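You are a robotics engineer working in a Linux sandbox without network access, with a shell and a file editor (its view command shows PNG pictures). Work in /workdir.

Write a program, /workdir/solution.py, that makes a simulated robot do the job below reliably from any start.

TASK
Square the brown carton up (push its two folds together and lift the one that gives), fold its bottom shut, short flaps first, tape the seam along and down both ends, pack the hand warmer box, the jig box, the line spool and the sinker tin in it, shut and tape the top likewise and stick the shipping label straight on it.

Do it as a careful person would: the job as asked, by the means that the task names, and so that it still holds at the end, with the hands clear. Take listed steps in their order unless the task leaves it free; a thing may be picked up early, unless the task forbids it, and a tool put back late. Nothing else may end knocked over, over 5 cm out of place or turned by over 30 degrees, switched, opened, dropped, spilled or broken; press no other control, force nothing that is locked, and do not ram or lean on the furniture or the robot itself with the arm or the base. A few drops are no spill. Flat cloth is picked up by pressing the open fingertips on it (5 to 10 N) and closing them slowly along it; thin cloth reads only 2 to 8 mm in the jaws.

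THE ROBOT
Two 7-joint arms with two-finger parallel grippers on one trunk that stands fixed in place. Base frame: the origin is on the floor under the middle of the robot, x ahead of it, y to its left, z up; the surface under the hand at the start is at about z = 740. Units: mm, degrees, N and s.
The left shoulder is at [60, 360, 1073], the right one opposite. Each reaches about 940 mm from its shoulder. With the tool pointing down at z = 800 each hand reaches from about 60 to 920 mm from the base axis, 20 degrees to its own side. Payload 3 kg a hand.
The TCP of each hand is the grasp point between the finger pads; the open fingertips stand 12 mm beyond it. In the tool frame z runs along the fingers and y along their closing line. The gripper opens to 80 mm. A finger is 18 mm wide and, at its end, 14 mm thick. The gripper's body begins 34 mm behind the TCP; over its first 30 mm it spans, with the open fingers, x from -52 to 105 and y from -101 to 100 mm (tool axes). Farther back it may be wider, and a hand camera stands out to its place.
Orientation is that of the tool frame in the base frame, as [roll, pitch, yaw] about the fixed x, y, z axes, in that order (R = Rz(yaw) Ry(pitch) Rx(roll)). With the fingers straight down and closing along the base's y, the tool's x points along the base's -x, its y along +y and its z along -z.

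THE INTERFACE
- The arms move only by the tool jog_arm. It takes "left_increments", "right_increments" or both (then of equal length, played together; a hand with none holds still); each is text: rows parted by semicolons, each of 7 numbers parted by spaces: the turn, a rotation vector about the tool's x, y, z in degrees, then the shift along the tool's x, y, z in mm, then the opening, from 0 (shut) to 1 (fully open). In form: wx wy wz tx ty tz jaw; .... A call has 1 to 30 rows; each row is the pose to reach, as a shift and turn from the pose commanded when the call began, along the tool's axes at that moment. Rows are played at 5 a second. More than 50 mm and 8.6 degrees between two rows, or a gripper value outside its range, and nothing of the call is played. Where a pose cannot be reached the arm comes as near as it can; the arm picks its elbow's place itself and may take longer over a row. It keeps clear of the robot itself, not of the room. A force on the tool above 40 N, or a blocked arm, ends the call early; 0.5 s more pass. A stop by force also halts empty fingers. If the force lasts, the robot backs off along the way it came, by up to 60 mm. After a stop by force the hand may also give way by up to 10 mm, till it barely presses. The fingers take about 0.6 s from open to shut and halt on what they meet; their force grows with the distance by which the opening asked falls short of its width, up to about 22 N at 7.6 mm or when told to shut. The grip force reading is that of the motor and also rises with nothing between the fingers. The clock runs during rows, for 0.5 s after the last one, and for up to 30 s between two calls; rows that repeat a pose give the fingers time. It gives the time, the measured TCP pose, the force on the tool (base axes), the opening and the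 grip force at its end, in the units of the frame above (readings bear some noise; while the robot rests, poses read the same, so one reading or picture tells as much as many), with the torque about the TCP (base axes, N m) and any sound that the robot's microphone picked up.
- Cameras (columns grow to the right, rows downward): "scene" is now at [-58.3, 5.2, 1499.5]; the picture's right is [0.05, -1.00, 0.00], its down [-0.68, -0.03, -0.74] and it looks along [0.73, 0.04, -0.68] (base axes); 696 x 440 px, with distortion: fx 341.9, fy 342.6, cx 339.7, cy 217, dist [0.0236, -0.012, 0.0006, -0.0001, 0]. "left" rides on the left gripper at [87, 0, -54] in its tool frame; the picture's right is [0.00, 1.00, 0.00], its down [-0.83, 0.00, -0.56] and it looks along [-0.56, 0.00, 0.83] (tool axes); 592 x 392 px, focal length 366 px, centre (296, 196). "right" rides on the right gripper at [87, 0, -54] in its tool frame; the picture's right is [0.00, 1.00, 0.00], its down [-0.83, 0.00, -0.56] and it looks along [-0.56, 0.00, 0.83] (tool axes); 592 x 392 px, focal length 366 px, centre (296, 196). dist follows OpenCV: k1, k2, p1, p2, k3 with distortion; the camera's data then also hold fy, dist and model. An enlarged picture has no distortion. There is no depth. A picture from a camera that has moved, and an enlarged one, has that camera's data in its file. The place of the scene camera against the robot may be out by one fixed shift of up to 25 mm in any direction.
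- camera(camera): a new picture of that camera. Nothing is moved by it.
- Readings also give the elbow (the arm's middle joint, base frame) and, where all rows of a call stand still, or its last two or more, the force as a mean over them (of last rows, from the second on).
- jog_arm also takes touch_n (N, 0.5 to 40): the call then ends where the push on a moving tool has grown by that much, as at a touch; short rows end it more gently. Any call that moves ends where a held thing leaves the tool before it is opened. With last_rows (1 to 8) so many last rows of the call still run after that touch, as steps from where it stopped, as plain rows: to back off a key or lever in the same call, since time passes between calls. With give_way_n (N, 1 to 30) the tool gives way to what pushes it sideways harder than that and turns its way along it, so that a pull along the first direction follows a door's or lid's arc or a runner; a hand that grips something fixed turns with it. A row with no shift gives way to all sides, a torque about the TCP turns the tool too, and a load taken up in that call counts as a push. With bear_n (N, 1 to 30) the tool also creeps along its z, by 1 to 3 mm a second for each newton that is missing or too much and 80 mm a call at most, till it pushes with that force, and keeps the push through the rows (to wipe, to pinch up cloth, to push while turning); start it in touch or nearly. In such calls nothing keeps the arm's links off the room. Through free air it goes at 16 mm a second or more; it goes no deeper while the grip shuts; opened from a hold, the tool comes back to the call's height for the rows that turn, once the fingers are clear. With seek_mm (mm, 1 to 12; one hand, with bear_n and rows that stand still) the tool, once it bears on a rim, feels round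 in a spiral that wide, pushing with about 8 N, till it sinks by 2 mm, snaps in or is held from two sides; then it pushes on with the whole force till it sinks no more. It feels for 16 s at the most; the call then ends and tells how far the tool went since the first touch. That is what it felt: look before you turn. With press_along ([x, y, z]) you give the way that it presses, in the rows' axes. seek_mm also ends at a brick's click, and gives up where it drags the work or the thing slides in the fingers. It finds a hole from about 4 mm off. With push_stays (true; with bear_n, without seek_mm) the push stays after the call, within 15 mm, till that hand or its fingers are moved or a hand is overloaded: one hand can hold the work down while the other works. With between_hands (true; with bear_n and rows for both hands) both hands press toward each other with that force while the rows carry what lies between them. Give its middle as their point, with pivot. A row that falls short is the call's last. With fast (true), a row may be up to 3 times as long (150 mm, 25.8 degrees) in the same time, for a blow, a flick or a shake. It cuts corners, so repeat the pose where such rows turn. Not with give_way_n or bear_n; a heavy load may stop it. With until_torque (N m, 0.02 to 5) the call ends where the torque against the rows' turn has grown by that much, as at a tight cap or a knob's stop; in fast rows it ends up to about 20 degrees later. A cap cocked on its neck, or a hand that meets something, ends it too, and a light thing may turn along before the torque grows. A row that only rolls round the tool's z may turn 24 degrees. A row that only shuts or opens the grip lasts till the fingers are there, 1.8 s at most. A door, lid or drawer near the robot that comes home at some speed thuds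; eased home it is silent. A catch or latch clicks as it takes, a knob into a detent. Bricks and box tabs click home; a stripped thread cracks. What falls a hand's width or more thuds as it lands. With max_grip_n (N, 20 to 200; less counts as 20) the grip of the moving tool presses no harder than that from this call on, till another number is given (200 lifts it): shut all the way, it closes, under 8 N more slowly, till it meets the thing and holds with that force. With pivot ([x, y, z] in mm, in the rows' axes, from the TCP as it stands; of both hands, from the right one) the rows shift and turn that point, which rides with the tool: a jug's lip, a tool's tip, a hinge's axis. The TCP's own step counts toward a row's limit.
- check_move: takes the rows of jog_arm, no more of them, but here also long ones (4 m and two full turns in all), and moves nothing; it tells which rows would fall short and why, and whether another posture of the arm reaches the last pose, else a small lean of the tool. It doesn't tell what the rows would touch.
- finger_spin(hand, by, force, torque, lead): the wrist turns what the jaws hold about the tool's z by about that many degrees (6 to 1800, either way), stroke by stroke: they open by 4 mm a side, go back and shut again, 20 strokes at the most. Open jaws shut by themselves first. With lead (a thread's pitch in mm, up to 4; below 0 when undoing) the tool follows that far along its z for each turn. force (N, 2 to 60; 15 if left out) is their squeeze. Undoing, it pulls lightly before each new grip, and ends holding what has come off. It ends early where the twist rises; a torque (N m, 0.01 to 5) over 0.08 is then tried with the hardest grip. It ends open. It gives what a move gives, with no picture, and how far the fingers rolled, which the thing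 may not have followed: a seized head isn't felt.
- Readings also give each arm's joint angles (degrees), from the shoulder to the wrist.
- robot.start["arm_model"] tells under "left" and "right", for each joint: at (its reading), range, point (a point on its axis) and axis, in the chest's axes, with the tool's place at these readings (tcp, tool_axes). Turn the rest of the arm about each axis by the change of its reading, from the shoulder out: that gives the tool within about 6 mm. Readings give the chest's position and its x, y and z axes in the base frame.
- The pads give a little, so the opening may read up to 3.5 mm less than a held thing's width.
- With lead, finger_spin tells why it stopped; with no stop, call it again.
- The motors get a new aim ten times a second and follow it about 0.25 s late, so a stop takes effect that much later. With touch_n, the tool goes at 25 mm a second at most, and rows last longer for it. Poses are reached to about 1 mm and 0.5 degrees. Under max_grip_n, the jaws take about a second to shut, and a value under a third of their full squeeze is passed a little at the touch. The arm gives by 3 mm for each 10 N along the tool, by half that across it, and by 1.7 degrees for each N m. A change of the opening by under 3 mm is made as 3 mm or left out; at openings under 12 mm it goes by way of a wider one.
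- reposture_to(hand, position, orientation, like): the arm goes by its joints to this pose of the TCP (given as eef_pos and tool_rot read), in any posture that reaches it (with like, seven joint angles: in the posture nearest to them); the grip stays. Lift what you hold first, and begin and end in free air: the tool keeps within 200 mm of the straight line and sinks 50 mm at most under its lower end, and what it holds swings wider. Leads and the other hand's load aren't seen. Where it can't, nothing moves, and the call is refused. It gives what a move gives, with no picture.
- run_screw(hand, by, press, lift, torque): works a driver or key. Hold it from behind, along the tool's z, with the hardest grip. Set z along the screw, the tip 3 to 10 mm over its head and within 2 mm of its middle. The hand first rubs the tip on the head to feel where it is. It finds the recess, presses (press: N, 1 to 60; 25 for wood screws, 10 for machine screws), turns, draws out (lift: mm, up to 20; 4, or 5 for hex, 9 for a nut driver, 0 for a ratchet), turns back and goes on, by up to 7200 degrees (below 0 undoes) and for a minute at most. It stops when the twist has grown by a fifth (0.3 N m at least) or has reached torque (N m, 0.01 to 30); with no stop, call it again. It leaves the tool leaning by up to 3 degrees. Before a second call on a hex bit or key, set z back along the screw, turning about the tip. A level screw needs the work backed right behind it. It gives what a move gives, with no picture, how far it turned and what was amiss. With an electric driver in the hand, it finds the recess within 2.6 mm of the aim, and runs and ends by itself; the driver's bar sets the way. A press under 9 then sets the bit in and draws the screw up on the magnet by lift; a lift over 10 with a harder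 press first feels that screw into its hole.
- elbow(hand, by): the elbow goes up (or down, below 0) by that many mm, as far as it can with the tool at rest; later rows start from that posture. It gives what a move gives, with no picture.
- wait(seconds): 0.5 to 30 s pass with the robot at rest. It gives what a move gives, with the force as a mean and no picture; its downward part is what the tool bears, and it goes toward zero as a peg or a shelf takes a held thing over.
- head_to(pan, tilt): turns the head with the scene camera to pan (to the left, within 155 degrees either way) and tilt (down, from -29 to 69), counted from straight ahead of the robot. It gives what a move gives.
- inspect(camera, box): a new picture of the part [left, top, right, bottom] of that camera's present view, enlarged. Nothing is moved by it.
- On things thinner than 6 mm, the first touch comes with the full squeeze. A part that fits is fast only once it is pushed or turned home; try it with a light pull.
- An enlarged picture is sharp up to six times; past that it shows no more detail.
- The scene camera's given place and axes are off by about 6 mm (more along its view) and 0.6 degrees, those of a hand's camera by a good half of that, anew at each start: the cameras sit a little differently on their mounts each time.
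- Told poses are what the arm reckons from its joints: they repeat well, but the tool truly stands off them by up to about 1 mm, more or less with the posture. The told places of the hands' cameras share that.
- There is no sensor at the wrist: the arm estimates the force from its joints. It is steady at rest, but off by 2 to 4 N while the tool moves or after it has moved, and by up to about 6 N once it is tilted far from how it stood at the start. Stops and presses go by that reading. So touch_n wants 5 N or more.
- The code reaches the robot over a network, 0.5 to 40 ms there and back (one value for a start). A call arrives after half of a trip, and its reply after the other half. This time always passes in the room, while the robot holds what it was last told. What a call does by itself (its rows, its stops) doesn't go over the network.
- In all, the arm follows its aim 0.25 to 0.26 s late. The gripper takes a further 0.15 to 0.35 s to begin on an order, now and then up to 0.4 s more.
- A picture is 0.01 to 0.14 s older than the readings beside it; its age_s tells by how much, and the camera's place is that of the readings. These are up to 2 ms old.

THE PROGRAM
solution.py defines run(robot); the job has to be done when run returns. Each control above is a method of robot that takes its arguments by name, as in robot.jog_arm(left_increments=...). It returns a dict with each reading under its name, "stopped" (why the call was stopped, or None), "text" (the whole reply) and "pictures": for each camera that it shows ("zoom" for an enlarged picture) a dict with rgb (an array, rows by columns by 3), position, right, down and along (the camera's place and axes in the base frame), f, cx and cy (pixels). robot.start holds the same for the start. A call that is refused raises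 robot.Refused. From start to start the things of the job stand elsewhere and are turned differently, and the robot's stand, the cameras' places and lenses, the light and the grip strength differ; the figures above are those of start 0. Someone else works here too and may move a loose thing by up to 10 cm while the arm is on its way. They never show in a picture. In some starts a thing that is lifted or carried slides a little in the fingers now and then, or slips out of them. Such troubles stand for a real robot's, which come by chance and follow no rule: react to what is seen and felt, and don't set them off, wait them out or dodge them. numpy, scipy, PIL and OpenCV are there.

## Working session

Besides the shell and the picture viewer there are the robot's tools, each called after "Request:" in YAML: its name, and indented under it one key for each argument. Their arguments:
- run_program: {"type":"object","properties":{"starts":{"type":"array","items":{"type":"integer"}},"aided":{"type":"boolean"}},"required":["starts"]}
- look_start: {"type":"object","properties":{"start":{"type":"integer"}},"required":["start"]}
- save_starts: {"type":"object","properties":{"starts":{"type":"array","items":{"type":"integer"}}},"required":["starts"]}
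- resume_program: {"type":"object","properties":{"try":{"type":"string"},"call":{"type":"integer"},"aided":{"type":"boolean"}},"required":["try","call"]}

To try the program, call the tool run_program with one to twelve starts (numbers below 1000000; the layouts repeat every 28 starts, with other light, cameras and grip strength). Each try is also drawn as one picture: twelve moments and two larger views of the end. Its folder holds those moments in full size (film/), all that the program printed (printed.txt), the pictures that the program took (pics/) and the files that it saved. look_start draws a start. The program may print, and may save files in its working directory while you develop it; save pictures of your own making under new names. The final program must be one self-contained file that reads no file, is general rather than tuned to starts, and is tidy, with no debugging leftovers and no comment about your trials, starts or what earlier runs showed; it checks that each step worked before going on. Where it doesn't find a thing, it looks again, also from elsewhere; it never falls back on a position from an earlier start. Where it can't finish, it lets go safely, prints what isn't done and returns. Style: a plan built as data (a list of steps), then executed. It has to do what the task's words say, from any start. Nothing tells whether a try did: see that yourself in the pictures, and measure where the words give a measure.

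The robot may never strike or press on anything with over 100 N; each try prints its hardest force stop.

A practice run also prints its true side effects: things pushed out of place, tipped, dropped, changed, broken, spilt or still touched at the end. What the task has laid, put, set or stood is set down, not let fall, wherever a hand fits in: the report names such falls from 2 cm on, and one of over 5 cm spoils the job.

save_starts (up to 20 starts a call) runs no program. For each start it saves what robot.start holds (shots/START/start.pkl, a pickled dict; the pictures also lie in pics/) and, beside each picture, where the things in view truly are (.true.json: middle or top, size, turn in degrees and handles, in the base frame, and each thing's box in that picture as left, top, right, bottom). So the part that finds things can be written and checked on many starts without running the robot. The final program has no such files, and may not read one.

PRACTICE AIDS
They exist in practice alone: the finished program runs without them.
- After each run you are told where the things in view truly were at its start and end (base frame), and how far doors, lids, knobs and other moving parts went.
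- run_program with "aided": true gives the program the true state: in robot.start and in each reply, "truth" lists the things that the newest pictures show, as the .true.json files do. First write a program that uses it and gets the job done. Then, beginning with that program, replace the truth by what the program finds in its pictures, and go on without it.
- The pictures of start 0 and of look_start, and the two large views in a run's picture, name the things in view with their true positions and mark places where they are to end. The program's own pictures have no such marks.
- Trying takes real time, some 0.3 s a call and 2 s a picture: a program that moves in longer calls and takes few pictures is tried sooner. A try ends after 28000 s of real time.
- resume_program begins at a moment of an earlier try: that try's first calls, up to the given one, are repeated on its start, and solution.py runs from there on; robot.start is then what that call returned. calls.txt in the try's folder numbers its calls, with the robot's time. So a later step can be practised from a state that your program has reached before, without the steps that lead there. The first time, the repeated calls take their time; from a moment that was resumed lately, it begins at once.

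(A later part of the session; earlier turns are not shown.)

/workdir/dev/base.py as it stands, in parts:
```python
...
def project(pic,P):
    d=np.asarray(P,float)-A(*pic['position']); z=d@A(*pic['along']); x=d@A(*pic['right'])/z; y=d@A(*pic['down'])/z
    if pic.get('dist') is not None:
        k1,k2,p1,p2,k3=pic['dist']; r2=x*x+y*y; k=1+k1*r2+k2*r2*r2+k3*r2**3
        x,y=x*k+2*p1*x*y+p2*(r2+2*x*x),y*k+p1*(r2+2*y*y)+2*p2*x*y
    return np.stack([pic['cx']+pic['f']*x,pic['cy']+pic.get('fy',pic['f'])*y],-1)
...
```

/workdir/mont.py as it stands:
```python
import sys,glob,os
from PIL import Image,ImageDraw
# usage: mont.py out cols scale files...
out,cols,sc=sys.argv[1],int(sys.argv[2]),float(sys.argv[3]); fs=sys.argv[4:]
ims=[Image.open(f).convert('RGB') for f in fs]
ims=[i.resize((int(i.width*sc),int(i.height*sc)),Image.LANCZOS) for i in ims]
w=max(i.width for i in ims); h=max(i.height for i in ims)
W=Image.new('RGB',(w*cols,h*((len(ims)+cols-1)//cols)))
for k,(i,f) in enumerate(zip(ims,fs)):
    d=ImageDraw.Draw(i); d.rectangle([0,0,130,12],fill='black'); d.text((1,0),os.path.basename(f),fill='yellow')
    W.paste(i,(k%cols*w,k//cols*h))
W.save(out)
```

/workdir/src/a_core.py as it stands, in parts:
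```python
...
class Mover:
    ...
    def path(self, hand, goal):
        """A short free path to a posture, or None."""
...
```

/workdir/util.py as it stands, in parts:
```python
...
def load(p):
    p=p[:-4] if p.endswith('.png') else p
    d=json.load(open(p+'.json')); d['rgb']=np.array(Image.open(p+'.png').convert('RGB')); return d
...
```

```bash
cd /workdir && cat src/x2.py src/x1.py src/x3.py lay.py util.py; ls runs | tail -5; ls dev
```

```text
def tcarton(m,c,z):
    T=peek(m,c.p); t=T['brown carton']; a=(t['yaw']+180)%180; o=vec(*t['centre']); s=Spot(o,a)
    if z!=LYING: o=o+s.across*76.75*np.sign((c.p-o)@s.across)
    print('carton',o[:2].round(),a,angles(T)); return Spot(o,a).level(z)
def run(robot):
    m=Mover(Log(robot)); flat=Spot(vec(700,-125,TABLE),90); gun=Spot(vec(749,-461,769),6)
    m.obstacles={'feeder':feeder_boxes(Spot(vec(851,89,815),-10)),'carton':[flat_box(flat)],'gun':gun_boxes(gun),
      'items':[standing_box(c,0,70,70,34) for c in ((706,147),(605,282),(577,178),(710,272))]}
    m.perform(approach_folds(flat,-15))
    m.shift('right',flat.along*25,touch=6,step=4); st(m,'touch')
    pushed=flat._replace(p=flat.at((m.aim['right'].p-fold_lift(flat,-15,0).p)@flat.along+9))
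    print(pushed.p-flat.p)
    m.perform(raise_fold(flat,pushed,-15),True)
    m.obstacles['carton']=[lying_box(flat)]; m.park('left','right')
    c=tcarton(m,flat.level(LYING),LYING); W=Spot(vec(640,-80,INVERTED),122)
    m.perform(stand_script(c,W)); st(m,'stood'); m.obstacles['carton']=[carton_box(W)]
    m.perform(short_flaps_script(W)); m.perform(long_flaps_script(W)); m.obstacles['carton']=[carton_box(W,48)]; m.park('left','right')
    c=tcarton(m,W,INVERTED)
    g=gun_grasp_pose(gun); del m.obstacles['gun']
    m.obstacles['gun']=gun_boxes(gun)
    m.perform([dict(right=[g.raised(120).opened(0.6)]),dict(right=[g.raised(20)],step=20),dict(right=[g],step=5),dict(right=[g.opened(0)]*5),dict(right=[g.raised(60)],step=15),dict(right=[g.raised(250)])])
    del m.obstacles['gun']; m.load['right']=placed(GUN_BALLS,-GUN_GRASP.R.T@GUN_GRASP.p,GUN_GRASP.R.T)
    s=tape_start_script(c,GUN_GRASP); m.begin(**outline(s+tape_run_script(c,GUN_GRASP))); m.perform(s[1:],True); st(m,'wall')
    h=m.measured('right'); ro=h.p+h.R@GUN_GRASP.R.T@(ROLLER-GUN_GRASP.p); d=(ro-c.p)@c.along+END; print(d)
    c=c._replace(p=c.at(d))
    for l in tape_run_script(c,GUN_GRASP): m.move(**l); st(m)
    m.obstacles['carton']=[carton_box(c,3)]; m.park('left')
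    m.perform([dict(right=[g.raised(200)]),dict(right=[g.raised(20)],step=25),dict(right=[g],step=4),dict(right=[g.opened(0.6)]*4),dict(right=[g.raised(200)])])
    m.load['right']=None; m.obstacles['gun']=gun_boxes(gun); m.park('right')
    c=tcarton(m,c,INVERTED); L=Spot(vec(680,-130,LYING),92)
    m.perform(tumble_script(c,L)); m.obstacles['carton']=[lying_box(L)]; m.park('left')
    m.perform(stand_script(L,W.level(UPRIGHT))); m.obstacles['carton']=[carton_box(W.level(UPRIGHT))]; m.park('right')
    c=tcarton(m,W.level(UPRIGHT),UPRIGHT); st(m,'up')
def label_pose(tip,ahead,tilt,cam,jaw):
    z=ahead*cosd(tilt)-Z*sind(tilt); R=frame(z,x=np.cross(Z,ahead)*cam)
    return Pose(tip-z*12,R,jaw)
def lab(m,tag,P):
    T=peek(m,P,110); t=T.get('shipping label'); st(m,tag); t and print('   ',t['centre'],t['yaw'],t['tilt'],t['foot_top_z'])
def run(robot):
    m=Mover(Log(robot)); W=vec(640.5,-118.5,919); a=115; u=heading(a)
    m.obstacles={'feeder':[standing_box((876,85),-100,120,118,75)],'carton':[standing_box(W,a,207,157,179)],'gun':[standing_box((749,-461),6,307,125,58)],
      'items':[standing_box(c,0,85,85,34) for c in ((706,171),(605,282),(577,178),(710,272))]}
    m.park('left','right')
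    ah=heading(-10.5); edge=vec(851,89.5,815)-ah*57; cam=1
    g=label_pose(edge+ah*15+Z*4,ah,44,cam,0.35)
    def lay(el,tilt): return label_pose(W-u*57+(u*cosd(el)+Z*sind(el))*98,-u,tilt,cam,0)
    m.begin(left=[g.backed(90),g,g.moved(-ah*100+Z*200),lay(45,38).raised(60),lay(9,38)]); m.move(left=[g.backed(20)],step=25); m.move(left=[g],step=5)
    m.move(left=[g.raised(d).opened(j) for d,j in ((5,.35),(10,.3),(14,.2),(18,.1),(22,0),(25,0),(26,0),(26,0))]); lab(m,'shut',edge); g=g.opened(0)
    m.move(left=[g.moved(ah*10+Z*60)],step=5); lab(m,'pull',edge+Z*20)
    m.move(left=[g.moved(-ah*20+Z*200)],step=10)
    m.move(left=[lay(47,38).raised(60)],step=25); m.move(left=[lay(47,38).raised(6)],step=10); lab(m,'over',W+Z*30)
    m.move(left=[lay(47,38).raised(-2)],step=2); lab(m,'touch',W+Z*30)
    m.move(left=[lay(e,38) for e in np.linspace(44,9,12)]); lab(m,'laid',W)
    R=frame(-Z*cosd(20)+u*sind(20),x=-u)
    def press(s,h,jaw=0.45): return Pose(W+u*s+Z*h-R@vec(9,0,12),R,jaw)
    m.begin(right=[press(-30,80),press(-30,0),press(50,0)]); m.move(right=[press(-30,10)],step=20); m.move(right=[press(-30,-3)],step=3); lab(m,'held',W)
    m.grip(left=0.3); lab(m,'open',W)
    m.shift('left',u*40,step=4); lab(m,'out',W); m.shift('left',u*100+Z*120)
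    m.move(right=[press(-30,15),press(-50,15),press(-50,-3),press(52,-3)],step=6); lab(m,'wiped',W); m.shift('right',Z*100); m.park('right'); lab(m,'end',W)
def spread_script(carton,out,half,crease,top,hold,lean,flip=(1,1)):
    def both(angle,gap=0.0,up=0.0):
        poses=[]
        for side,cam in zip((1,-1),flip):
            o=out*side; R=frame(-Z*cosd(lean)-o*sind(lean),x=o*cam)
            edge,normal=o*sind(angle)+Z*cosd(angle),Z*sind(angle)-o*cosd(angle)
            poses.append(Pose(carton.at(up=crease+up)+o*half+edge*56+normal*gap-R@vec(9*cam,0,12),R,0.0))
        return poses
    return [together([both(0,14,70)]),together([both(0,14)],step=20),together([both(a) for a in np.linspace(-5,top,14)]),dict(wait=hold),together([both(a) for a in np.linspace(top,15,6)]+[both(15,10,80)])]
def run(robot):
    m=Mover(Log(robot)); c=Spot(vec(641,-82,UPRIGHT),122); gun=Spot(vec(749,-461,769),6)
    m.obstacles={'feeder':feeder_boxes(Spot(vec(851,89,815),-10)),'carton':[carton_box(c)],'gun':gun_boxes(gun)}
    g=Pose(vec(710,272,768-9+12),rot(Z,60)@DOWN,1.0)
    m.perform([dict(left=[g.raised(150)]),dict(left=[g.raised(20)]),dict(left=[g],step=6),dict(left=[g.opened(0)]*4),dict(left=[g.raised(40).opened(0),g.raised(230).opened(0)],step=25)]); st(m,'tin')
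    d=Pose(c.at(0,0,923+3-34-UPRIGHT),g.R,0.0)
    m.move(left=[d.raised(110),d],step=25); m.grip(left=0.8); m.wait(1); st(m,'drop'); m.move(left=[d.raised(100).opened(0.8)])
    s=spread_script(c,c.along,100,SHORT_CREASE,75,10,12); print(m.choose(**outline(s))[0])
    m.perform(s[:3]); st(m,'fl'); m.perform(s[3:],True); m.obstacles['carton']=[carton_box(c,spread=40)]
    opts=[(m.choose(**outline(s))[0],s) for s in [spread_script(c,c.across,75,LONG_CREASE,75,10,l,f) for l,f in ((20,(1,1)),(28,(1,1)),(30,(-1,1)))]]; print([round(o[0]) for o in opts])
    s=max(opts,key=lambda o:o[0])[1]
    m.perform(s[:3]); st(m,'fl'); m.perform(s[3:],True); m.park('left','right')
    T=peek(m,c.p+Z*50); print(angles(T))
    m.wait(30); T=peek(m,c.p+Z*50); print(angles(T))
import json,numpy as np
def layout(s):
    T={}
    for c in ['scene','right','left']:
        for t in json.load(open(f'/workdir/shots/{s}/pics/000_{c}.true.json'))['things']: T[t['name']]=t
    L={}
    for k,n in (('feeder','label feeder'),('gun','blue tape gun'),('warmer','hand warmer box'),('jig','jig box'),('spool','line spool'),('tin','sinker tin')):
        if n in T: L[k]=(*T[n]['centre'][:2],T[n]['yaw'])
    if 'brown carton inside' in T:
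        t=T['brown carton inside']; y=np.radians(t['yaw']+90); L['c']=(t['top'][0]+45*np.cos(y),t['top'][1]+45*np.sin(y),t['yaw']+90)
    elif 'brown carton' in T: t=T['brown carton']; L['c']=(*t['centre'][:2],t['yaw']+90)
    return L
if __name__=='__main__':
    for s in range(28):
        L=layout(s); print(s,*['%s %d,%d%s'%(k[0],*L[k][:2],'/%d'%L[k][2] if k in('c','feeder') else '') for k in ('c','feeder','warmer','jig','spool','tin') if k in L])
import json,sys,numpy as np,cv2
sys.path.insert(0,'/workdir/dev')
from base import *
from PIL import Image
def load(p):
    p=p[:-4] if p.endswith('.png') else p
    d=json.load(open(p+'.json')); d['rgb']=np.array(Image.open(p+'.png').convert('RGB')); return d
def ortho(pic,o,ex,ey,xr,yr,s=3,grid=20):
    xs=np.arange(xr[0],xr[1],1/s); ys=np.arange(yr[1],yr[0],-1/s)
    P=A(*o)+xs[None,:,None]*A(*ex)+ys[:,None,None]*A(*ey)
    uv=project(pic,P).astype(np.float32)-0.5
    im=cv2.remap(pic['rgb'],uv[...,0],uv[...,1],cv2.INTER_CUBIC)
    if grid:
        ov=im.copy()
        for x in range(int(np.ceil(xr[0]/grid))*grid,xr[1],grid):
            u=int((x-xr[0])*s); cv2.line(ov,(u,0),(u,im.shape[0]),(255,0,0) if x==0 else (255,255,0),1); cv2.putText(im,str(x),(u+1,10),0,0.35,(255,255,255),1); cv2.putText(ov,str(x),(u+1,10),0,0.35,(255,255,255),1)
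        for y in range(int(np.ceil(yr[0]/grid))*grid,yr[1],grid):
            v=int((yr[1]-y)*s); cv2.line(ov,(0,v),(im.shape[1],v),(255,0,0) if y==0 else (255,255,0),1); cv2.putText(im,str(y),(1,v-1),0,0.35,(255,255,255),1); cv2.putText(ov,str(y),(1,v-1),0,0.35,(255,255,255),1)
        im=cv2.addWeighted(im,0.65,ov,0.35,0)
    return im
def stack(ims,path,horiz=True):
    if horiz:
        h=max(i.shape[0] for i in ims); W=np.hstack([np.pad(i,((0,h-i.shape[0]),(0,4),(0,0))) for i in ims])
    else:
        w=max(i.shape[1] for i in ims); W=np.vstack([np.pad(i,((0,4),(0,w-i.shape[1]),(0,0))) for i in ims])
    if path: Image.fromarray(W).save(path)
    return W
def ray(pic,u,v):
    return A(*pic['position']),unit(A(*pic['along'])+A(*pic['right'])*(u-pic['cx'])/pic['f']+A(*pic['down'])*(v-pic['cy'])/pic.get('fy',pic['f']))
def tri(*obs):
    M=np.zeros((3,3)); b=np.zeros(3)
    for pic,u,v in obs:
        o,d=ray(pic,u,v); Q=np.eye(3)-np.outer(d,d); M+=Q; b+=Q@o
    return np.linalg.solve(M,b)
046_start6
047_start6
048_start6
049_start6
050_start6
a1.py
a2.py
b1.py
base.py
c1.py
c2.py
c3.py
d1.py
d10.py
d2.py
d3.py
d4.py
d5.py
d6.py
d7.py
d8.py
d9.py
e1.py
e2.py
f1.py
g1.py
job.py
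k1.py
k10.py
k11.py
k12.py
k13.py
k14.py
k2.py
k3.py
k4.py
k5.py
k6.py
k7.py
k8.py
k9.py
look1.py
look2.py
look3.py
```

View /workdir/runs/050_start6/film.png

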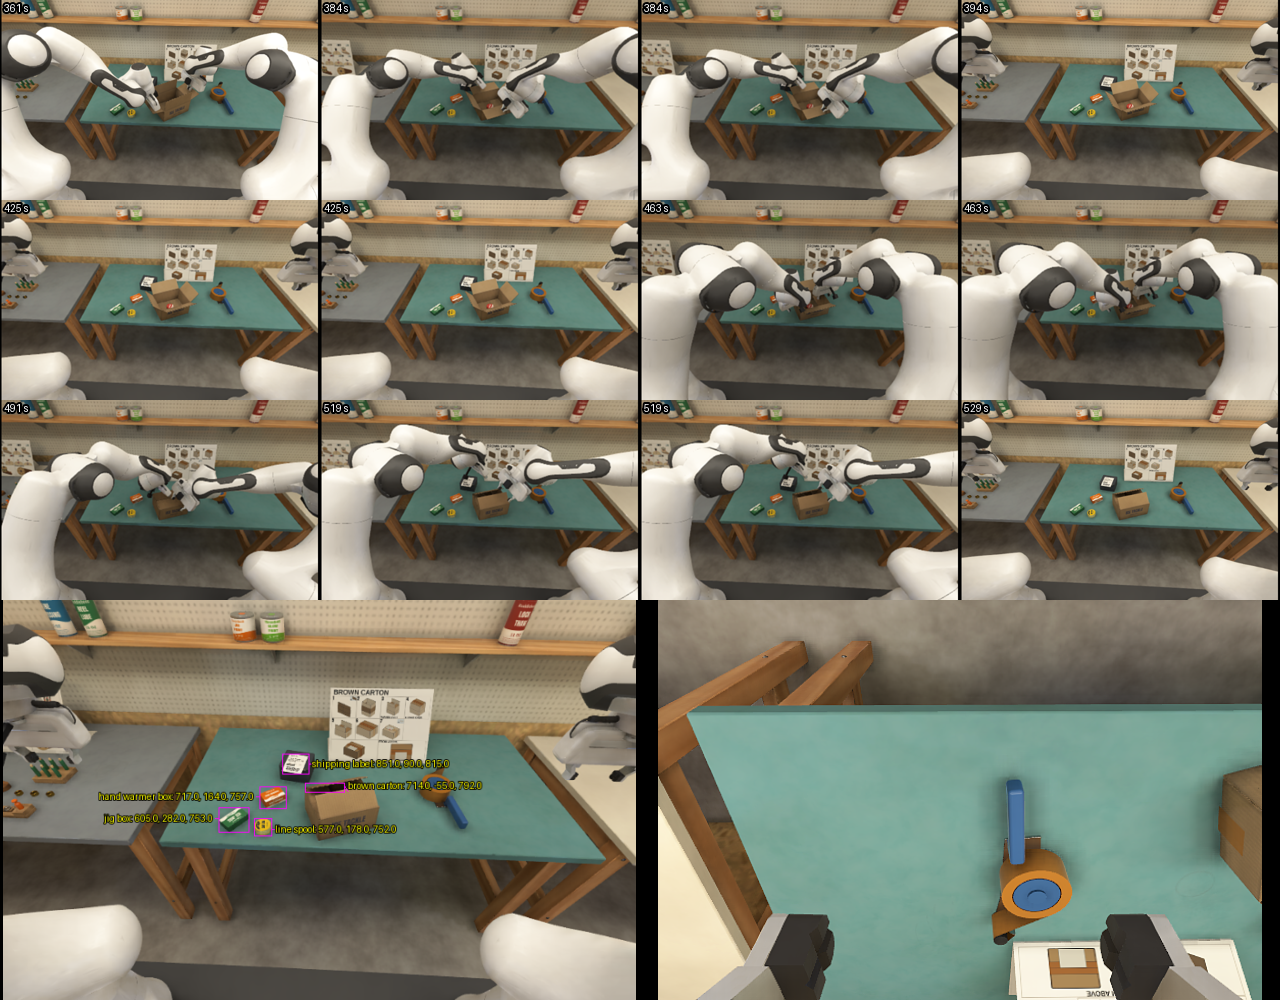

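```bash
cd /workdir && ls runs/050_start6 runs/050_start6/pics; cut -c1-200 runs/050_start6/log.txt | head -60
```

```text
runs/050_start6:
calls.txt
film
film.png
log.txt
pics
printed.txt
solution.py

runs/050_start6/pics:
198_scene.json
198_scene.png
199_zoom.json
199_zoom.png
202_zoom.json
202_zoom.png
217_zoom.json
217_zoom.png
234_zoom.json
234_zoom.png
1 t365 rep l q-14,41,52,101,-13,30,-23 d1 | L 674,-35,982 F-2,2,1 g0 R 693,-166,991 F1,2,-1 g0 | 
2 t366 rep r q-27,20,46,117,23,50,-122 d1 | L 674,-36,981 F0,1,1 g0 R 608,-127,981 F1,1,-1 g0 | 
3 t368 jog l4 q-10,47,46,101,-15,24,-24 r4 q-24,28,42,118,20,42,-124 | L 674,-35,911 F0,3,1 g0 R 607,-127,911 F0,1,1 g0 | 
4 t371 jog l16 q-7,60,43,83,-16,31,-32 r16 q-30,23,47,135,29,32,-134 | L 751,-8,864 F-4,-0,2 g0 R 531,-154,864 F4,4,4 g0 | 
5 t384 wai {'seconds': 12} | L 752,-8,864 F-4,-0,2 g0 R 531,-155,863 F4,3,3 g0 | 
6 t387 jog l8 q-12,42,50,93,-10,36,-26 r8 q-31,12,49,122,29,53,-125 | L 705,-26,1002 F1,2,0 g0 R 578,-135,1003 F1,2,-1 g0 | 
7 t388 rep l q-17,9,22,114,-7,53,-26 d0 | L 661,324,1039 F-2,2,-0 g0 R 578,-135,1003 F-0,1,-1 g0 | 
8 t390 rep l q-21,-25,-6,135,-3,69,-26 d0 | L 430,560,1130 F-0,1,0 g0 R 577,-136,1003 F-0,0,-0 g0 | 
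9 t392 rep r q-31,-6,25,129,15,61,-77 d1 | L 431,560,1130 F0,2,-1 g0 R 555,-376,1049 F1,1,1 g0 | 
10 t394 rep r q-30,-24,2,135,1,69,-29 d0 | L 431,560,1130 F-1,2,0 g0 R 430,-561,1130 F-0,1,0 g0 | 
10 t0 cam {'camera': 'scene'} |  | taken
10 t0 ins {'camera': 'scene', 'box': [310, 174, 441, 258]} |  | 5.26 times; it has an f, cx and cy of its own
11 t425 wai {'seconds': 30} | L 431,560,1130 F-1,2,0 g0 R 430,-560,1130 F-0,1,0 g0 | 
11 t0 ins {'camera': 'scene', 'box': [310, 174, 441, 258]} |  | 5.26 times; it has an f, cx and cy of its own
12 t428 jog l4 q-22,-25,-6,135,-3,69,-26 r4 q-30,-24,1,135,0,70,-29 | L 430,560,1130 F-1,2,0 g79 R 430,-560,1130 F-0,1,0 g80 | 
13 t429 rep l q8,-10,-8,137,6,48,10 d0 | L 550,346,1035 F0,2,0 g79 R 430,-561,1130 F-1,0,-0 g80 | 
14 t431 rep l q37,5,-9,138,15,27,46 d3 | L 527,109,933 F-1,0,1 g79 R 430,-561,1130 F1,0,-1 g80 | 
15 t432 rep r q-12,7,0,109,6,67,-30 d0 | L 527,110,933 F0,3,-0 g79 R 630,-464,1074 F1,1,0 g80 | 
16 t434 rep r q5,38,-0,83,12,65,-32 d0 | L 527,110,933 F0,1,-1 g79 R 755,-271,933 F-0,0,1 g80 | 
17 t441 jog l30 q37,32,-2,118,31,16,38 r30 q9,41,5,95,19,51,-31 | L 590,4,831 F1,0,4 g80 R 693,-167,830 F-0,1,4 g80 | 
18 t442 jog l6 q45,34,-12,114,20,28,49 r6 q16,41,-1,98,10,44,-24 | L 584,16,818 F3,-2,6 g80 R 699,-177,816 F-1,5,1 g80 | 
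19 t463 wai {'seconds': 20} | L 583,16,818 F3,-1,6 g80 R 699,-178,816 F-1,5,0 g80 | 
20 t466 jog l11 q34,16,-1,123,29,21,40 r11 q5,32,7,91,20,67,-29 | L 586,12,948 F0,1,-0 g79 R 697,-174,949 F1,1,-1 g80 | 
21 t467 rep l q26,-8,-19,129,4,47,14 d1 | L 595,296,1084 F0,0,-1 g79 R 696,-173,949 F0,1,-2 g80 | 
22 t469 rep l q17,-32,-38,134,-20,73,-11 d0 | L 430,559,1130 F1,1,1 g79 R 696,-173,949 F0,1,-0 g80 | 
23 t472 rep r q-8,4,0,113,9,68,-28 d4 | L 430,560,1130 F1,0,0 g79 R 612,-411,1070 F-0,1,-1 g80 | 
24 t474 rep r q-21,-25,-6,135,-3,69,-26 d0 | L 430,559,1130 F1,2,0 g79 R 430,-560,1130 F1,1,-1 g80 | 
24 t0 ins {'camera': 'scene', 'box': [310, 174, 441, 258]} |  | 5.26 times; it has an f, cx and cy of its own
25 t476 rep l q18,11,-19,99,7,61,-34 d3 | L 712,343,1130 F1,0,2 g79 R 430,-560,1130 F-0,1,1 g80 | 
26 t478 rep l q20,54,1,63,34,49,-56 d0 | L 817,25,924 F-1,3,0 g79 R 430,-560,1130 F-0,2,0 g80 | 
27 t480 rep r q-41,-1,30,138,-9,67,-43 d6 | L 817,25,924 F-0,3,0 g79 R 443,-461,940 F-0,1,0 g80 | 
28 t482 rep r q-62,23,67,141,-16,64,-59 d1 | L 817,25,924 F-0,2,1 g79 R 409,-298,860 F-0,-0,-0 g80 | 
29 t484 rep r q-82,47,104,144,-23,62,-76 d1 | L 817,24,923 F0,2,-0 g79 R 409,-163,987 F1,1,-1 g80 | 
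30 t485 rep r q-80,51,88,148,-32,39,-89 d1 | L 817,25,923 F1,3,-0 g79 R 466,-186,924 F0,2,-0 g80 | 
31 t491 jog l28 q26,44,6,92,42,28,-62 r28 q-48,59,66,121,-35,37,-89 | L 694,-40,855 F3,4,4 g79 R 589,-122,854 F-2,-0,4 g80 | 
32 t517 wai {'seconds': 25} | L 693,-40,854 F3,3,4 g79 R 589,-122,854 F-1,-0,4 g80 | 
33 t519 jog l8 q24,37,2,87,35,41,-54 r8 q-66,51,86,130,-27,46,-88 | L 732,-16,973 F2,0,-0 g79 R 550,-145,973 F0,1,-1 g80 | 
34 t521 rep l q2,6,-2,111,16,55,-40 d1 | L 673,333,1091 F-0,0,-0 g79 R 549,-145,973 F1,-0,1 g80 | 
35 t523 rep l q-21,-25,-6,135,-3,69,-26 d1 | L 431,559,1130 F-0,2,-0 g79 R 549,-145,973 F0,-0,-0 g80 | 
36 t524 rep r q-80,39,97,122,-32,70,-72 d0 | L 431,559,1130 F-1,3,-0 g79 R 566,-280,1041 F-0,1,0 g80 | 
37 t526 rep r q-55,7,49,129,-16,70,-51 d3 | L 431,559,1130 F-2,2,-1 g79 R 500,-440,952 F1,2,-0 g80 | 
38 t528 rep r q-30,-24,2,135,1,69,-29 d0 | L 431,559,1130 F-1,0,-0 g79 R 430,-560,1130 F0,2,-0 g80 | 
38 t0 ins {'camera': 'scene', 'box': [310, 174, 441, 258]} |  | 5.26 times; it has an f, cx and cy of its own
```

```bash
cd /workdir && python mont.py pics/m.png 2 0.9 runs/050_start6/pics/199_zoom.png runs/050_start6/pics/202_zoom.png runs/050_start6/pics/217_zoom.png runs/050_start6/pics/234_zoom.png; cat runs/050_start6/pics/199_zoom.json | head -30; cat runs/050_start6/printed.txt
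```

```text
{"position": [-59.0, 3.7, 1498.3], "right": [0.036, -0.9994, -0.0001], "down": [-0.6854, -0.0246, -0.7278], "along": [0.7273, 0.0262, -0.6858], "f": 1657.7, "cx": 160.3, "cy": 225.6, "age_s": 0.04}spread #4 L 751,-8,864 F-4,-0,2 g0.0 R 531,-154,864 F4,4,4 g0.0
spread #10 L 431,560,1130 F-1,2,0 g0.0 R 430,-561,1130 F-0,1,0 g0.0
   
later #11 L 431,560,1130 F-1,2,0 g0.0 R 430,-560,1130 F-0,1,0 g0.0
   
in #18 L 584,16,818 F3,-2,6 g80.1 R 699,-177,816 F-1,5,1 g80.1
short #24 L 430,559,1130 F1,2,0 g79.4 R 430,-560,1130 F1,1,-1 g80.1
   
in #31 L 694,-40,855 F3,4,4 g79.4 R 589,-122,854 F-2,-0,4 g79.8
long #38 L 431,559,1130 F-1,0,-0 g79.4 R 430,-560,1130 F0,2,-0 g80.1
   
```

View /workdir/pics/m.png

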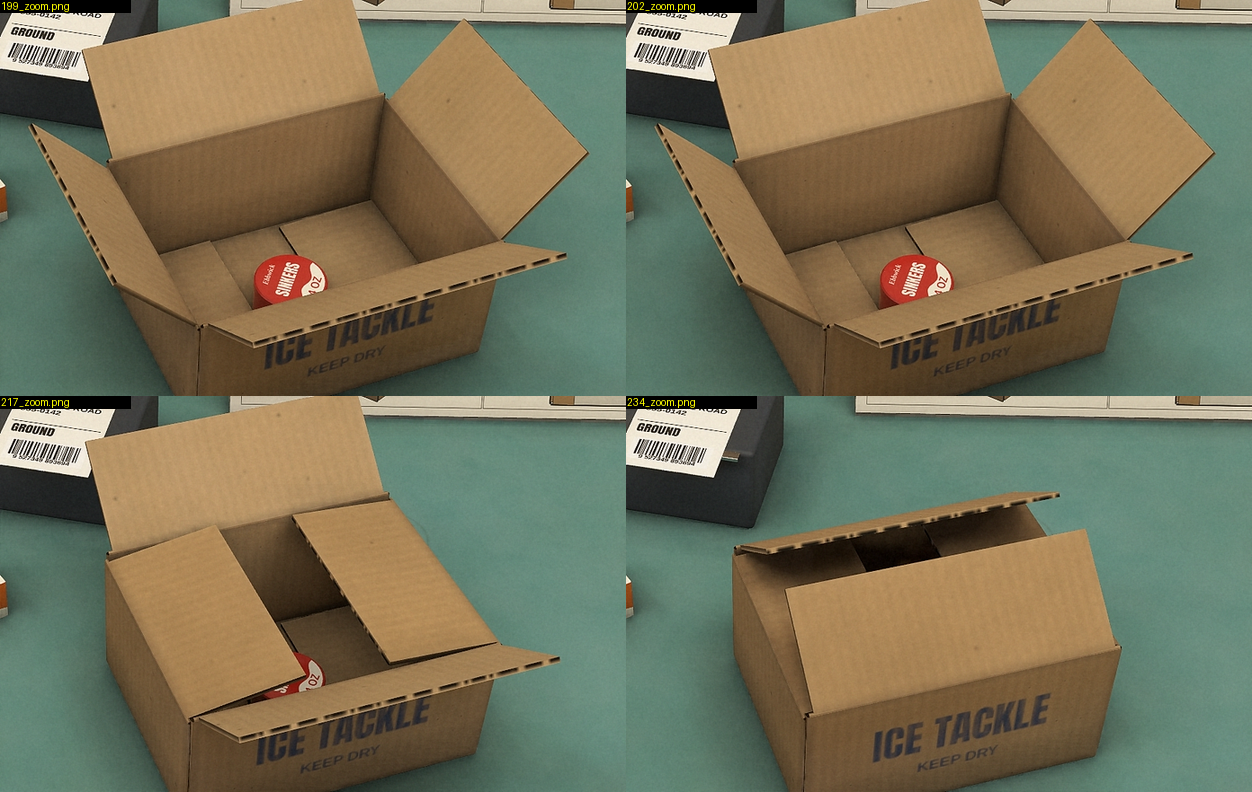

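```bash
cd /workdir && python - <<'E'
from PIL import Image
import numpy as np
ims=[np.array(Image.open(f'shots/{s}/pics/000_scene.png').convert('RGB'))[110:310,140:600] for s in range(0,28,2)][:12]
W=np.vstack([np.hstack(ims[i:i+3]) for i in range(0,12,3)])
Image.fromarray(W).save('pics/m.png')
ims=[np.array(Image.open(f'shots/{s}/pics/000_{c}.png').convert('RGB').resize((444,294))) for s in (0,3,8,14,21,25) for c in ('left','right')]
W=np.vstack([np.hstack(ims[i:i+4]) for i in range(0,12,4)])
Image.fromarray(W).save('pics/m2.png')
E
python lay.py; python -c "
import json
for t in json.load(open('/workdir/shots/0/pics/000_scene.true.json'))['things']: print(t)" | cut -c1-330 | grep -v flap | grep -v wall
```

```text
0 c 750,-175/0 f 884,51/-84 w 611,194 j 848,223 s 742,150 t 672,-3
1 c 720,-202/-10 w 801,170 j 557,-24 s 656,238 t 668,31
2 c 700,-175/0 w 741,0 j 578,-2 s 732,141 t 624,101
3 c 679,-192/-1 w 614,-12 j 824,158 s 620,108 t 564,214
4 c 700,-225/0 f 865,-24/-77 w 580,122 j 649,-49 s 784,137 t 675,191
5 c 700,-275/0 w 671,143 j 562,-116 s 578,75 t 748,-6
6 c 700,-125/0 w 706,147 j 605,282 s 577,178 t 710,272
7 c 700,-175/0 f 871,102/-96 w 740,-1 j 606,30 s 702,122 t 656,227
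8 c 650,-275/0 f 822,-91/-93 w 679,-59 j 522,-41 s 749,35 t 522,67
9 c 650,-175/0 w 673,60 j 550,235 s 563,113 t 751,188
10 c 650,-125/0 w 586,55 j 756,296 s 704,166 t 532,143
11 c 700,-275/0 w 611,73 j 726,-76 s 584,-88 t 700,13
12 c 700,-175/0 w 683,18 j 566,-10 s 615,132 t 811,192
13 c 700,-125/0 w 728,46 j 605,95 s 735,255 t 602,243
14 c 698,-167/5 f 744,98/-112 w 609,2 j 492,48 s 489,226 t 618,207
15 c 700,-125/0 w 614,36 j 608,190 s 590,301 t 768,291
16 c 661,-128/-4 w 726,51 j 682,162 s 579,145 t 678,290
17 c 650,-275/0 w 680,5 j 527,-56 s 608,-93 t 553,138
18 c 576,-214/2 w 748,114 j 548,1 s 508,196 t 584,105
19 c 650,-125/0 f 820,119/-121 w 650,74 j 537,93 s 499,245 t 600,209
20 c 600,-225/0 f 795,-53/-64 w 644,13 j 534,169 s 480,-43 t 630,121
21 c 700,-125/0 f 821,87/-100 w 655,124 j 666,28 s 575,276 t 688,278
22 c 700,-225/0 f 881,-4/-75 w 690,24 j 582,2 s 627,182 t 737,165
23 c 650,-225/0 f 838,-38/-96 w 616,-62 j 682,49 s 528,-35 t 561,111
24 c 700,-125/0 w 691,70 j 596,176 s 637,269 t 747,210
25 c 650,-225/0 f 844,0/-81 w 687,31 j 529,-49 s 629,149 t 641,-85
26 c 650,-225/0 f 770,100/-55 w 541,37 j 514,-87 s 627,211 t 638,-79
27 c 650,-125/0 f 826,122/-105 w 675,42 j 544,34 s 620,134 t 605,306
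{'name': 'brown carton', 'centre': [750.0, -175.0, 742.0], 'size': [200.0, 101.0, 4.0], 'yaw': -90.0, 'tilt': 0, 'foot_top_z': [740.0, 743.0]}
{'name': 'hand warmer box', 'centre': [611.0, 194.0, 757.0], 'size': [80.0, 52.0, 34.0], 'yaw': 17.0, 'tilt': 0, 'foot_top_z': [740.0, 774.0], 'box': [281, 230, 304, 261]}
{'name': 'brown carton inside', 'top': [705.0, -175.0, 818.0], 'size': [188.0, 138.0], 'yaw': -90.0}
{'name': 'jig box', 'centre': [848.0, 223.0, 753.0], 'size': [85.0, 50.0, 26.0], 'yaw': -110.0, 'tilt': 0, 'foot_top_z': [740.0, 766.0], 'box': [280, 184, 310, 204]}
{'name': 'line spool', 'centre': [742.0, 150.0, 752.0], 'size': [54.0, 54.0, 24.0], 'yaw': -27.0, 'tilt': 0, 'foot_top_z': [740.0, 764.0], 'box': [304, 208, 322, 224]}
{'name': 'sinker tin', 'centre': [672.0, -3.0, 754.0], 'size': [49.0, 49.0, 28.0], 'yaw': -27.0, 'tilt': 0, 'foot_top_z': [740.0, 768.0], 'box': [353, 225, 369, 242]}
{'name': 'shipping label', 'centre': [858.0, 48.0, 815.0], 'size': [76.0, 114.0, 0.0], 'yaw': -84.0, 'tilt': 0, 'foot_top_z': [814.0, 816.0], 'box': [335, 169, 360, 191]}
{'name': 'label feeder', 'centre': [884.0, 51.0, 777.0], 'size': [120.0, 118.0, 75.0], 'yaw': -84.0, 'tilt': 0, 'foot_top_z': [740.0, 815.0], 'box': [328, 165, 366, 201]}
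```

View /workdir/pics/m.png

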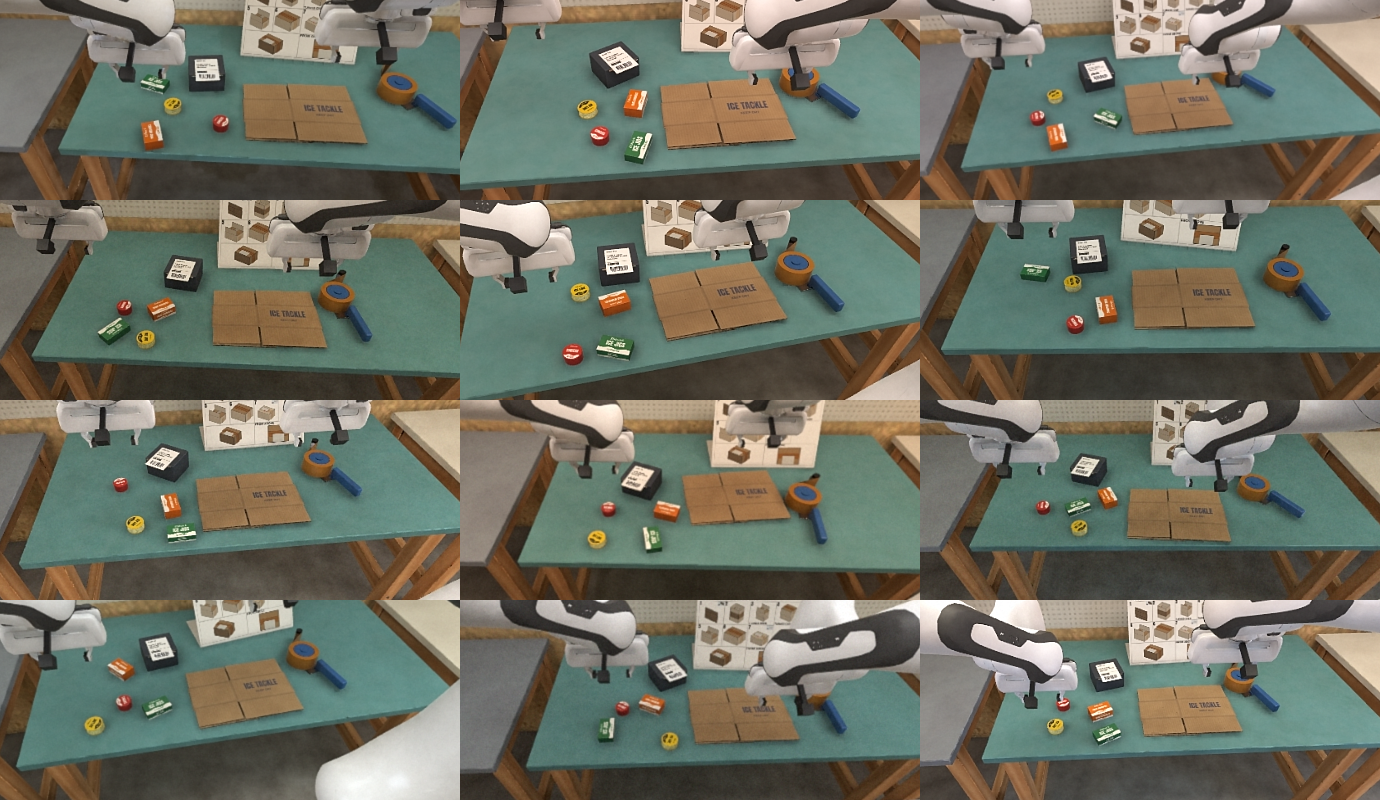

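View /workdir/pics/m2.png

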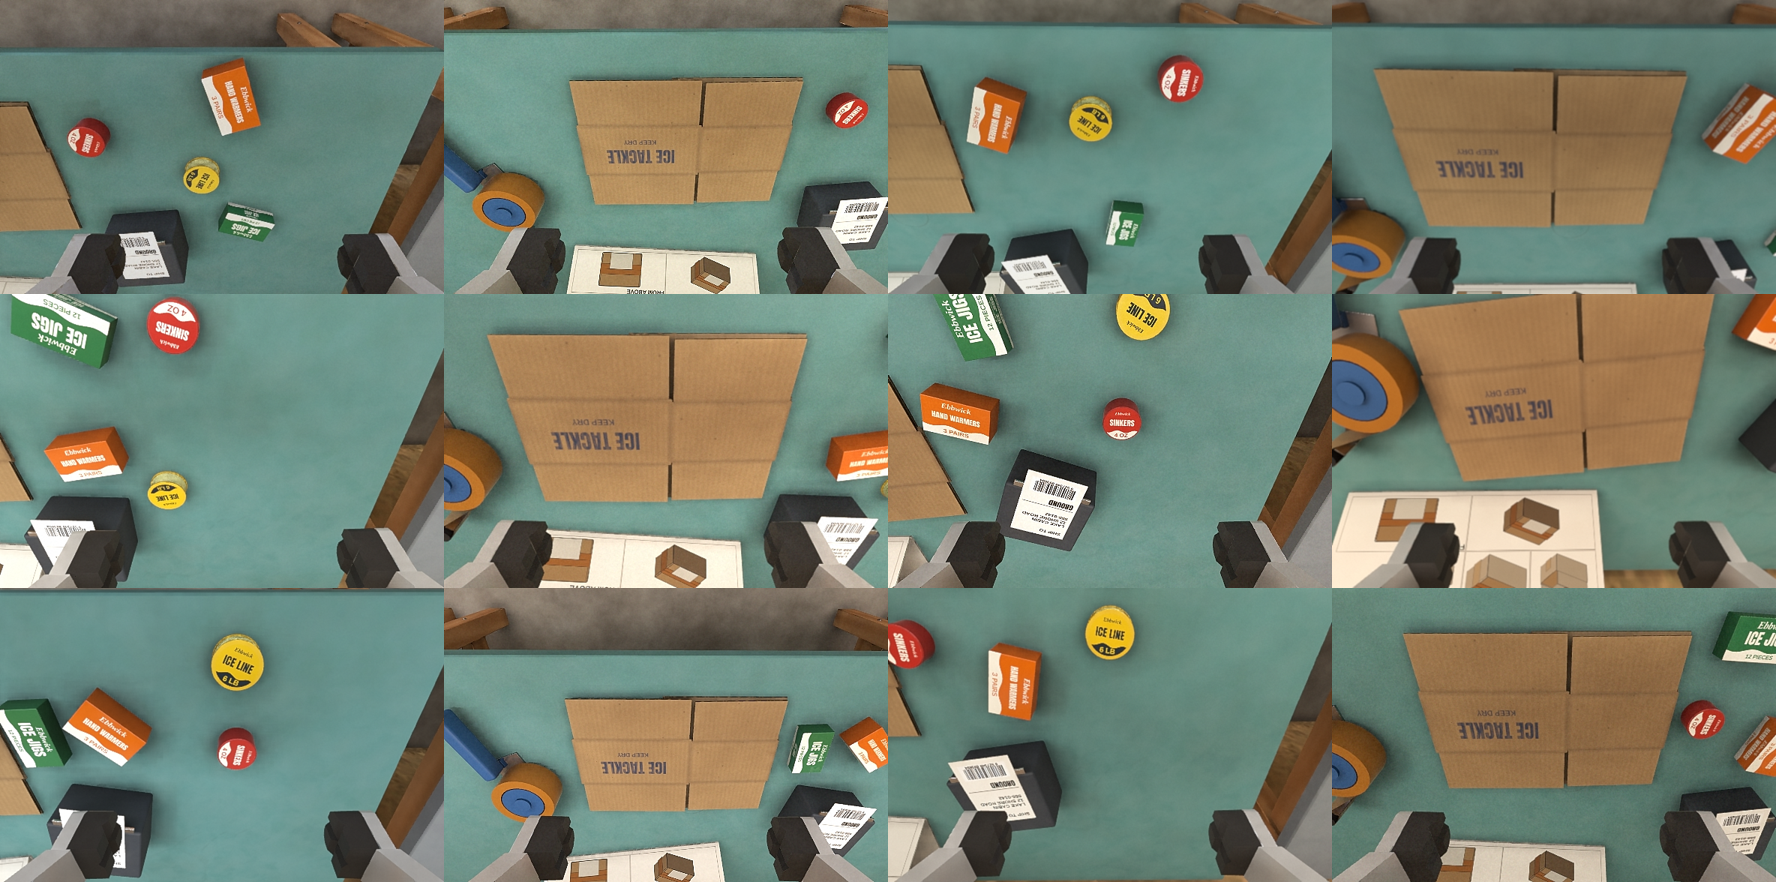

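```bash
cd /workdir && cat > dev/col.py <<'E'
import sys,json,pickle,numpy as np,cv2
sys.path.insert(0,'/workdir')
from util import *
S={}
def add(k,px): S.setdefault(k,[]).append(px.reshape(-1,3))
tab=[]
for s in range(28):
    for c in ('scene','left','right'):
        pic=load(f'shots/{s}/pics/000_{c}'); rgb=cv2.GaussianBlur(pic['rgb'],(0,0),0.7).astype(np.float32)
        hsv=cv2.cvtColor(rgb/255,cv2.COLOR_RGB2HSV); t=(hsv[...,0]>145)&(hsv[...,0]<200)&(hsv[...,1]>.2)&(hsv[...,1]<.6)&(hsv[...,2]>.2)
        med=np.median(rgb[t],0); tab.append([*med,*cv2.cvtColor(med[None,None]/255,cv2.COLOR_RGB2HSV)[0,0]*[1,100,100]])
        if c=='scene': continue
        n=cv2.cvtColor(rgb*(np.array([85,135,128],np.float32)/med)/255,cv2.COLOR_RGB2HSV)
        add('table',n[t][::20])
        T={t['name']:t for t in json.load(open(f'shots/{s}/pics/000_{c}.true.json'))['things']}
        def samp(k,P):
            uv=project(pic,P).astype(int); ok=(uv[:,0]>0)&(uv[:,0]<592)&(uv[:,1]>0)&(uv[:,1]<285)
            add(k,n[uv[ok,1],uv[ok,0]])
        rng=np.random.default_rng(0)
        for k,t in T.items():
            if k in('hand warmer box','jig box','line spool','sinker tin','shipping label','label feeder','brown carton'):
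                a=np.radians(t['yaw']); R=np.array([[np.cos(a),np.sin(a),0],[-np.sin(a),np.cos(a),0],[0,0,1]])
                samp(k,(rng.uniform(-.3,.3,(300,3))*t['size'])@R+t['centre'])
            if k=='blue tape gun':
                a=np.radians(t['yaw']); R=np.array([[np.cos(a),np.sin(a),0],[-np.sin(a),np.cos(a),0],[0,0,1]])
                samp('handle',(rng.uniform(-1,1,(300,3))*[40,4,4]+[-90,-16,0])@R+t['centre'])
                an=rng.uniform(0,7,300); samp('roll',np.column_stack([37+46*np.cos(an),7.5+46*np.sin(an),0*an+15])@R+t['centre'])
print('table raw',np.percentile(tab,[0,10,50,90,100],axis=0).round())
for k,v in S.items():
    v=np.vstack(v)*[1,100,100]; v[:,0]=np.where(v[:,0]>300,v[:,0]-360,v[:,0])
    if k not in('table','shipping label','label feeder'): v=v[v[:,1]>np.percentile(v[:,1],45 if 'box' in k or 'tin' in k or 'spool' in k else 5)]
    print(k,len(v),*[np.percentile(v[:,i],[1,10,50,90,99]).round().astype(int) for i in range(3)])
E
python dev/col.py
```

```text
table raw [[ 65.  91.  88. 146.  22.  36.]
 [ 85. 118. 106. 150.  24.  46.]
 [ 98. 135. 124. 164.  27.  53.]
 [116. 154. 146. 173.  30.  60.]
 [128. 173. 163. 184.  32.  68.]]
table 317916 [167 169 172 174 177] [33 35 37 38 39] [33 45 53 56 60]
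brown carton 8484 [38 41 44 46 49] [36 37 39 41 45] [47 49 52 55 56]
hand warmer box 6349 [26 27 29 32 36] [45 56 79 88 92] [42 63 72 76 79]
jig box 4373 [128 132 137 145 158] [23 27 49 57 60] [32 42 46 62 74]
line spool 4419 [52 54 55 62 68] [68 70 78 87 89] [31 50 74 79 82]
sinker tin 5003 [ 2  4  6  8 10] [47 55 70 77 79] [34 49 63 67 73]
shipping label 2566 [140 152 169 185 192] [ 8  9 11 16 19] [36 59 85 93 97]
label feeder 1913 [ 82 156 175 194 207] [ 7 10 13 20 26] [16 21 76 92 95]
handle 1379 [205 206 210 211 212] [56 59 64 68 69] [28 31 40 52 54]
roll 1127 [ 35  36  37  39 213] [50 62 72 74 74] [38 42 57 62 64]
```

```bash
cd /workdir && sed -i 's/\[85,135,128\]/[98,135,124]/' dev/col.py && python dev/col.py | tail -10; python - <<'E'
import glob,json
from PIL import Image
import numpy as np,sys
sys.path.insert(0,'/workdir')
from util import *
# find a zoom that shows the leaflet and the gun best
for f in sorted(glob.glob('runs/00[1-9]*/pics/*.json')):
    d=json.load(open(f)); 
    if 'zoom' in f: print(f,d['f'],d['position'],end='; ')
E
```

```text
table 317916 [154 159 162 165 168] [23 25 27 29 30] [33 45 53 56 60]
brown carton 8484 [29 31 32 34 35] [46 47 49 50 54] [54 57 60 63 65]
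hand warmer box 6349 [21 23 24 27 29] [54 63 82 90 93] [49 72 83 88 91]
jig box 4373 [ 84 107 124 131 135] [16 20 41 51 54] [32 42 46 62 72]
line spool 4420 [44 45 47 50 56] [73 74 82 89 91] [35 57 84 91 95]
sinker tin 5003 [3 4 6 7 9] [55 62 75 81 82] [39 57 72 77 84]
shipping label 2566 [ 20  32  42 129 164] [ 1  3  8 12 13] [ 38  60  87  96 103]
label feeder 1913 [-33  30  47 200 247] [ 1  2  7 11 21] [16 21 76 95 96]
handle 1379 [205 207 211 213 215] [48 51 57 62 63] [27 30 39 50 53]
roll 1132 [ 29  30  31  32 215] [50 68 76 78 79] [44 48 66 71 74]
runs/004_start1/pics/004_zoom.json 1139.1 [-53.1, -23.7, 1514.3]; runs/004_start1/pics/005_zoom.json 1141.3 [-53.1, -23.7, 1514.3]; runs/004_start1/pics/010_zoom.json 593.4 [649.6, -299.8, 1062.1]; runs/005_start1/pics/003_zoom.json 552.3 [676.0, -490.5, 1147.6]; runs/005_start1/pics/006_zoom.json 1084.3 [728.0, -505.3, 1020.1]; runs/005_start1/pics/010_zoom.json 1084.3 [682.6, -336.1, 988.9]; runs/005_start1/pics/014_zoom.json 897.5 [651.5, -712.2, 988.3]; runs/005_start1/pics/018_zoom.json 897.5 [491.0, -625.5, 998.6]; runs/005_start1/pics/022_zoom.json 1355.4 [326.3, -326.5, 854.7]; runs/005_start1/pics/026_zoom.json 897.5 [311.7, -181.8, 879.7]; runs/005_start1/pics/031_zoom.json 1355.4 [432.3, -78.9, 849.7]; runs/005_start1/pics/034_zoom.json 897.5 [603.5, 1.2, 946.6]; runs/005_start1/pics/038_zoom.json 897.5 [754.9, 227.6, 939.8]; runs/005_start1/pics/041_zoom.json 897.5 [762.6, 160.1, 995.5]; runs/006_start18/pics/003_zoom.json 1071.6 [678.3, -539.8, 1101.7]; runs/006_start18/pics/006_zoom.json 1354.7 [679.4, -540.1, 1098.3]; runs/006_start18/pics/010_zoom.json 1354.7 [781.4, -433.4, 917.2]; runs/006_start18/pics/013_zoom.json 1354.7 [818.2, -428.5, 911.2]; runs/006_start18/pics/018_zoom.json 1354.7 [802.1, -708.7,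 907.4]; runs/006_start18/pics/026_zoom.json 897.5 [559.9, 200.2, 1099.6]; runs/006_start18/pics/031_zoom.json 897.5 [559.7, 199.9, 1099.3]; runs/007_start18/pics/003_zoom.json 1112.8 [-69.0, -17.4, 1486.5]; runs/007_start18/pics/007_zoom.json 1112.8 [-68.9, -17.6, 1486.5]; runs/007_start18/pics/010_zoom.json 1112.8 [-68.8, -17.6, 1486.5]; runs/007_start18/pics/012_zoom.json 1112.8 [-68.9, -17.5, 1486.5]; runs/007_start18/pics/015_zoom.json 1112.8 [-68.8, -17.6, 1486.5]; runs/007_start18/pics/017_zoom.json 1112.8 [-68.8, -17.5, 1486.5]; runs/007_start18/pics/019_zoom.json 1112.8 [-68.8, -17.6, 1486.5]; runs/007_start18/pics/022_zoom.json 1112.8 [-68.9, -17.4, 1486.5]; runs/007_start18/pics/024_zoom.json 1112.8 [-68.8, -17.4, 1486.5]; runs/007_start18/pics/027_zoom.json 1112.8 [-68.8, -17.5, 1486.5]; runs/008_start18/pics/006_zoom.json 1112.8 [-68.7, -17.6, 1486.5]; runs/008_start18/pics/009_zoom.json 1112.8 [-68.7, -17.6, 1486.5]; runs/008_start18/pics/012_zoom.json 1112.8 [-68.8, -17.6, 1486.5]; runs/008_start18/pics/014_zoom.json 1112.8 [-68.8, -17.7, 1486.5]; runs/008_start18/pics/016_zoom.json 1112.8 [-69.0, -17.6, 1486.5]; runs/008_start18/pics/018_zoom.json 1112.8 [-69.4, -17.5, 1486.5]; runs/008_start18/pics/021_zoom.json 1112.8 [-69.0, -17.4, 1486.5]; runs/008_start18/pics/023_zoom.json 1112.8 [-68.6, -17.4, 1486.6]; runs/008_start18/pics/026_zoom.json 1112.8 [-68.7, -17.5, 1486.5]; runs/009_start18/pics/008_zoom.json 1112.8 [-68.9, -17.6, 1486.5]; runs/009_start18/pics/011_zoom.json 1112.8 [-68.9, -17.7, 1486.5]; runs/009_start18/pics/013_zoom.json 1112.8 [-68.6, -16.8, 1486.6]; runs/009_start18/pics/015_zoom.json 1112.8 [-68.1, -16.8, 1486.6]; runs/009_start18/pics/017_zoom.json 1112.8 [-69.3, -17.4, 1486.5]; runs/009_start18/pics/020_zoom.json 1112.8 [-68.8, -17.6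, 1486.5]; runs/009_start18/pics/023_zoom.json 1112.8 [-68.8, -17.6, 1486.5]; runs/009_start18/pics/025_zoom.json 1112.8 [-69.7, -17.6, 1486.5]; runs/009_start18/pics/028_zoom.json 1112.8 [-68.8, -17.8, 1486.5]; runs/009_start18/pics/030_zoom.json 1112.8 [-69.1, -17.3, 1486.5]; runs/009_start18/pics/032_zoom.json 1112.8 [-68.5, -17.6, 1486.6]; 
```

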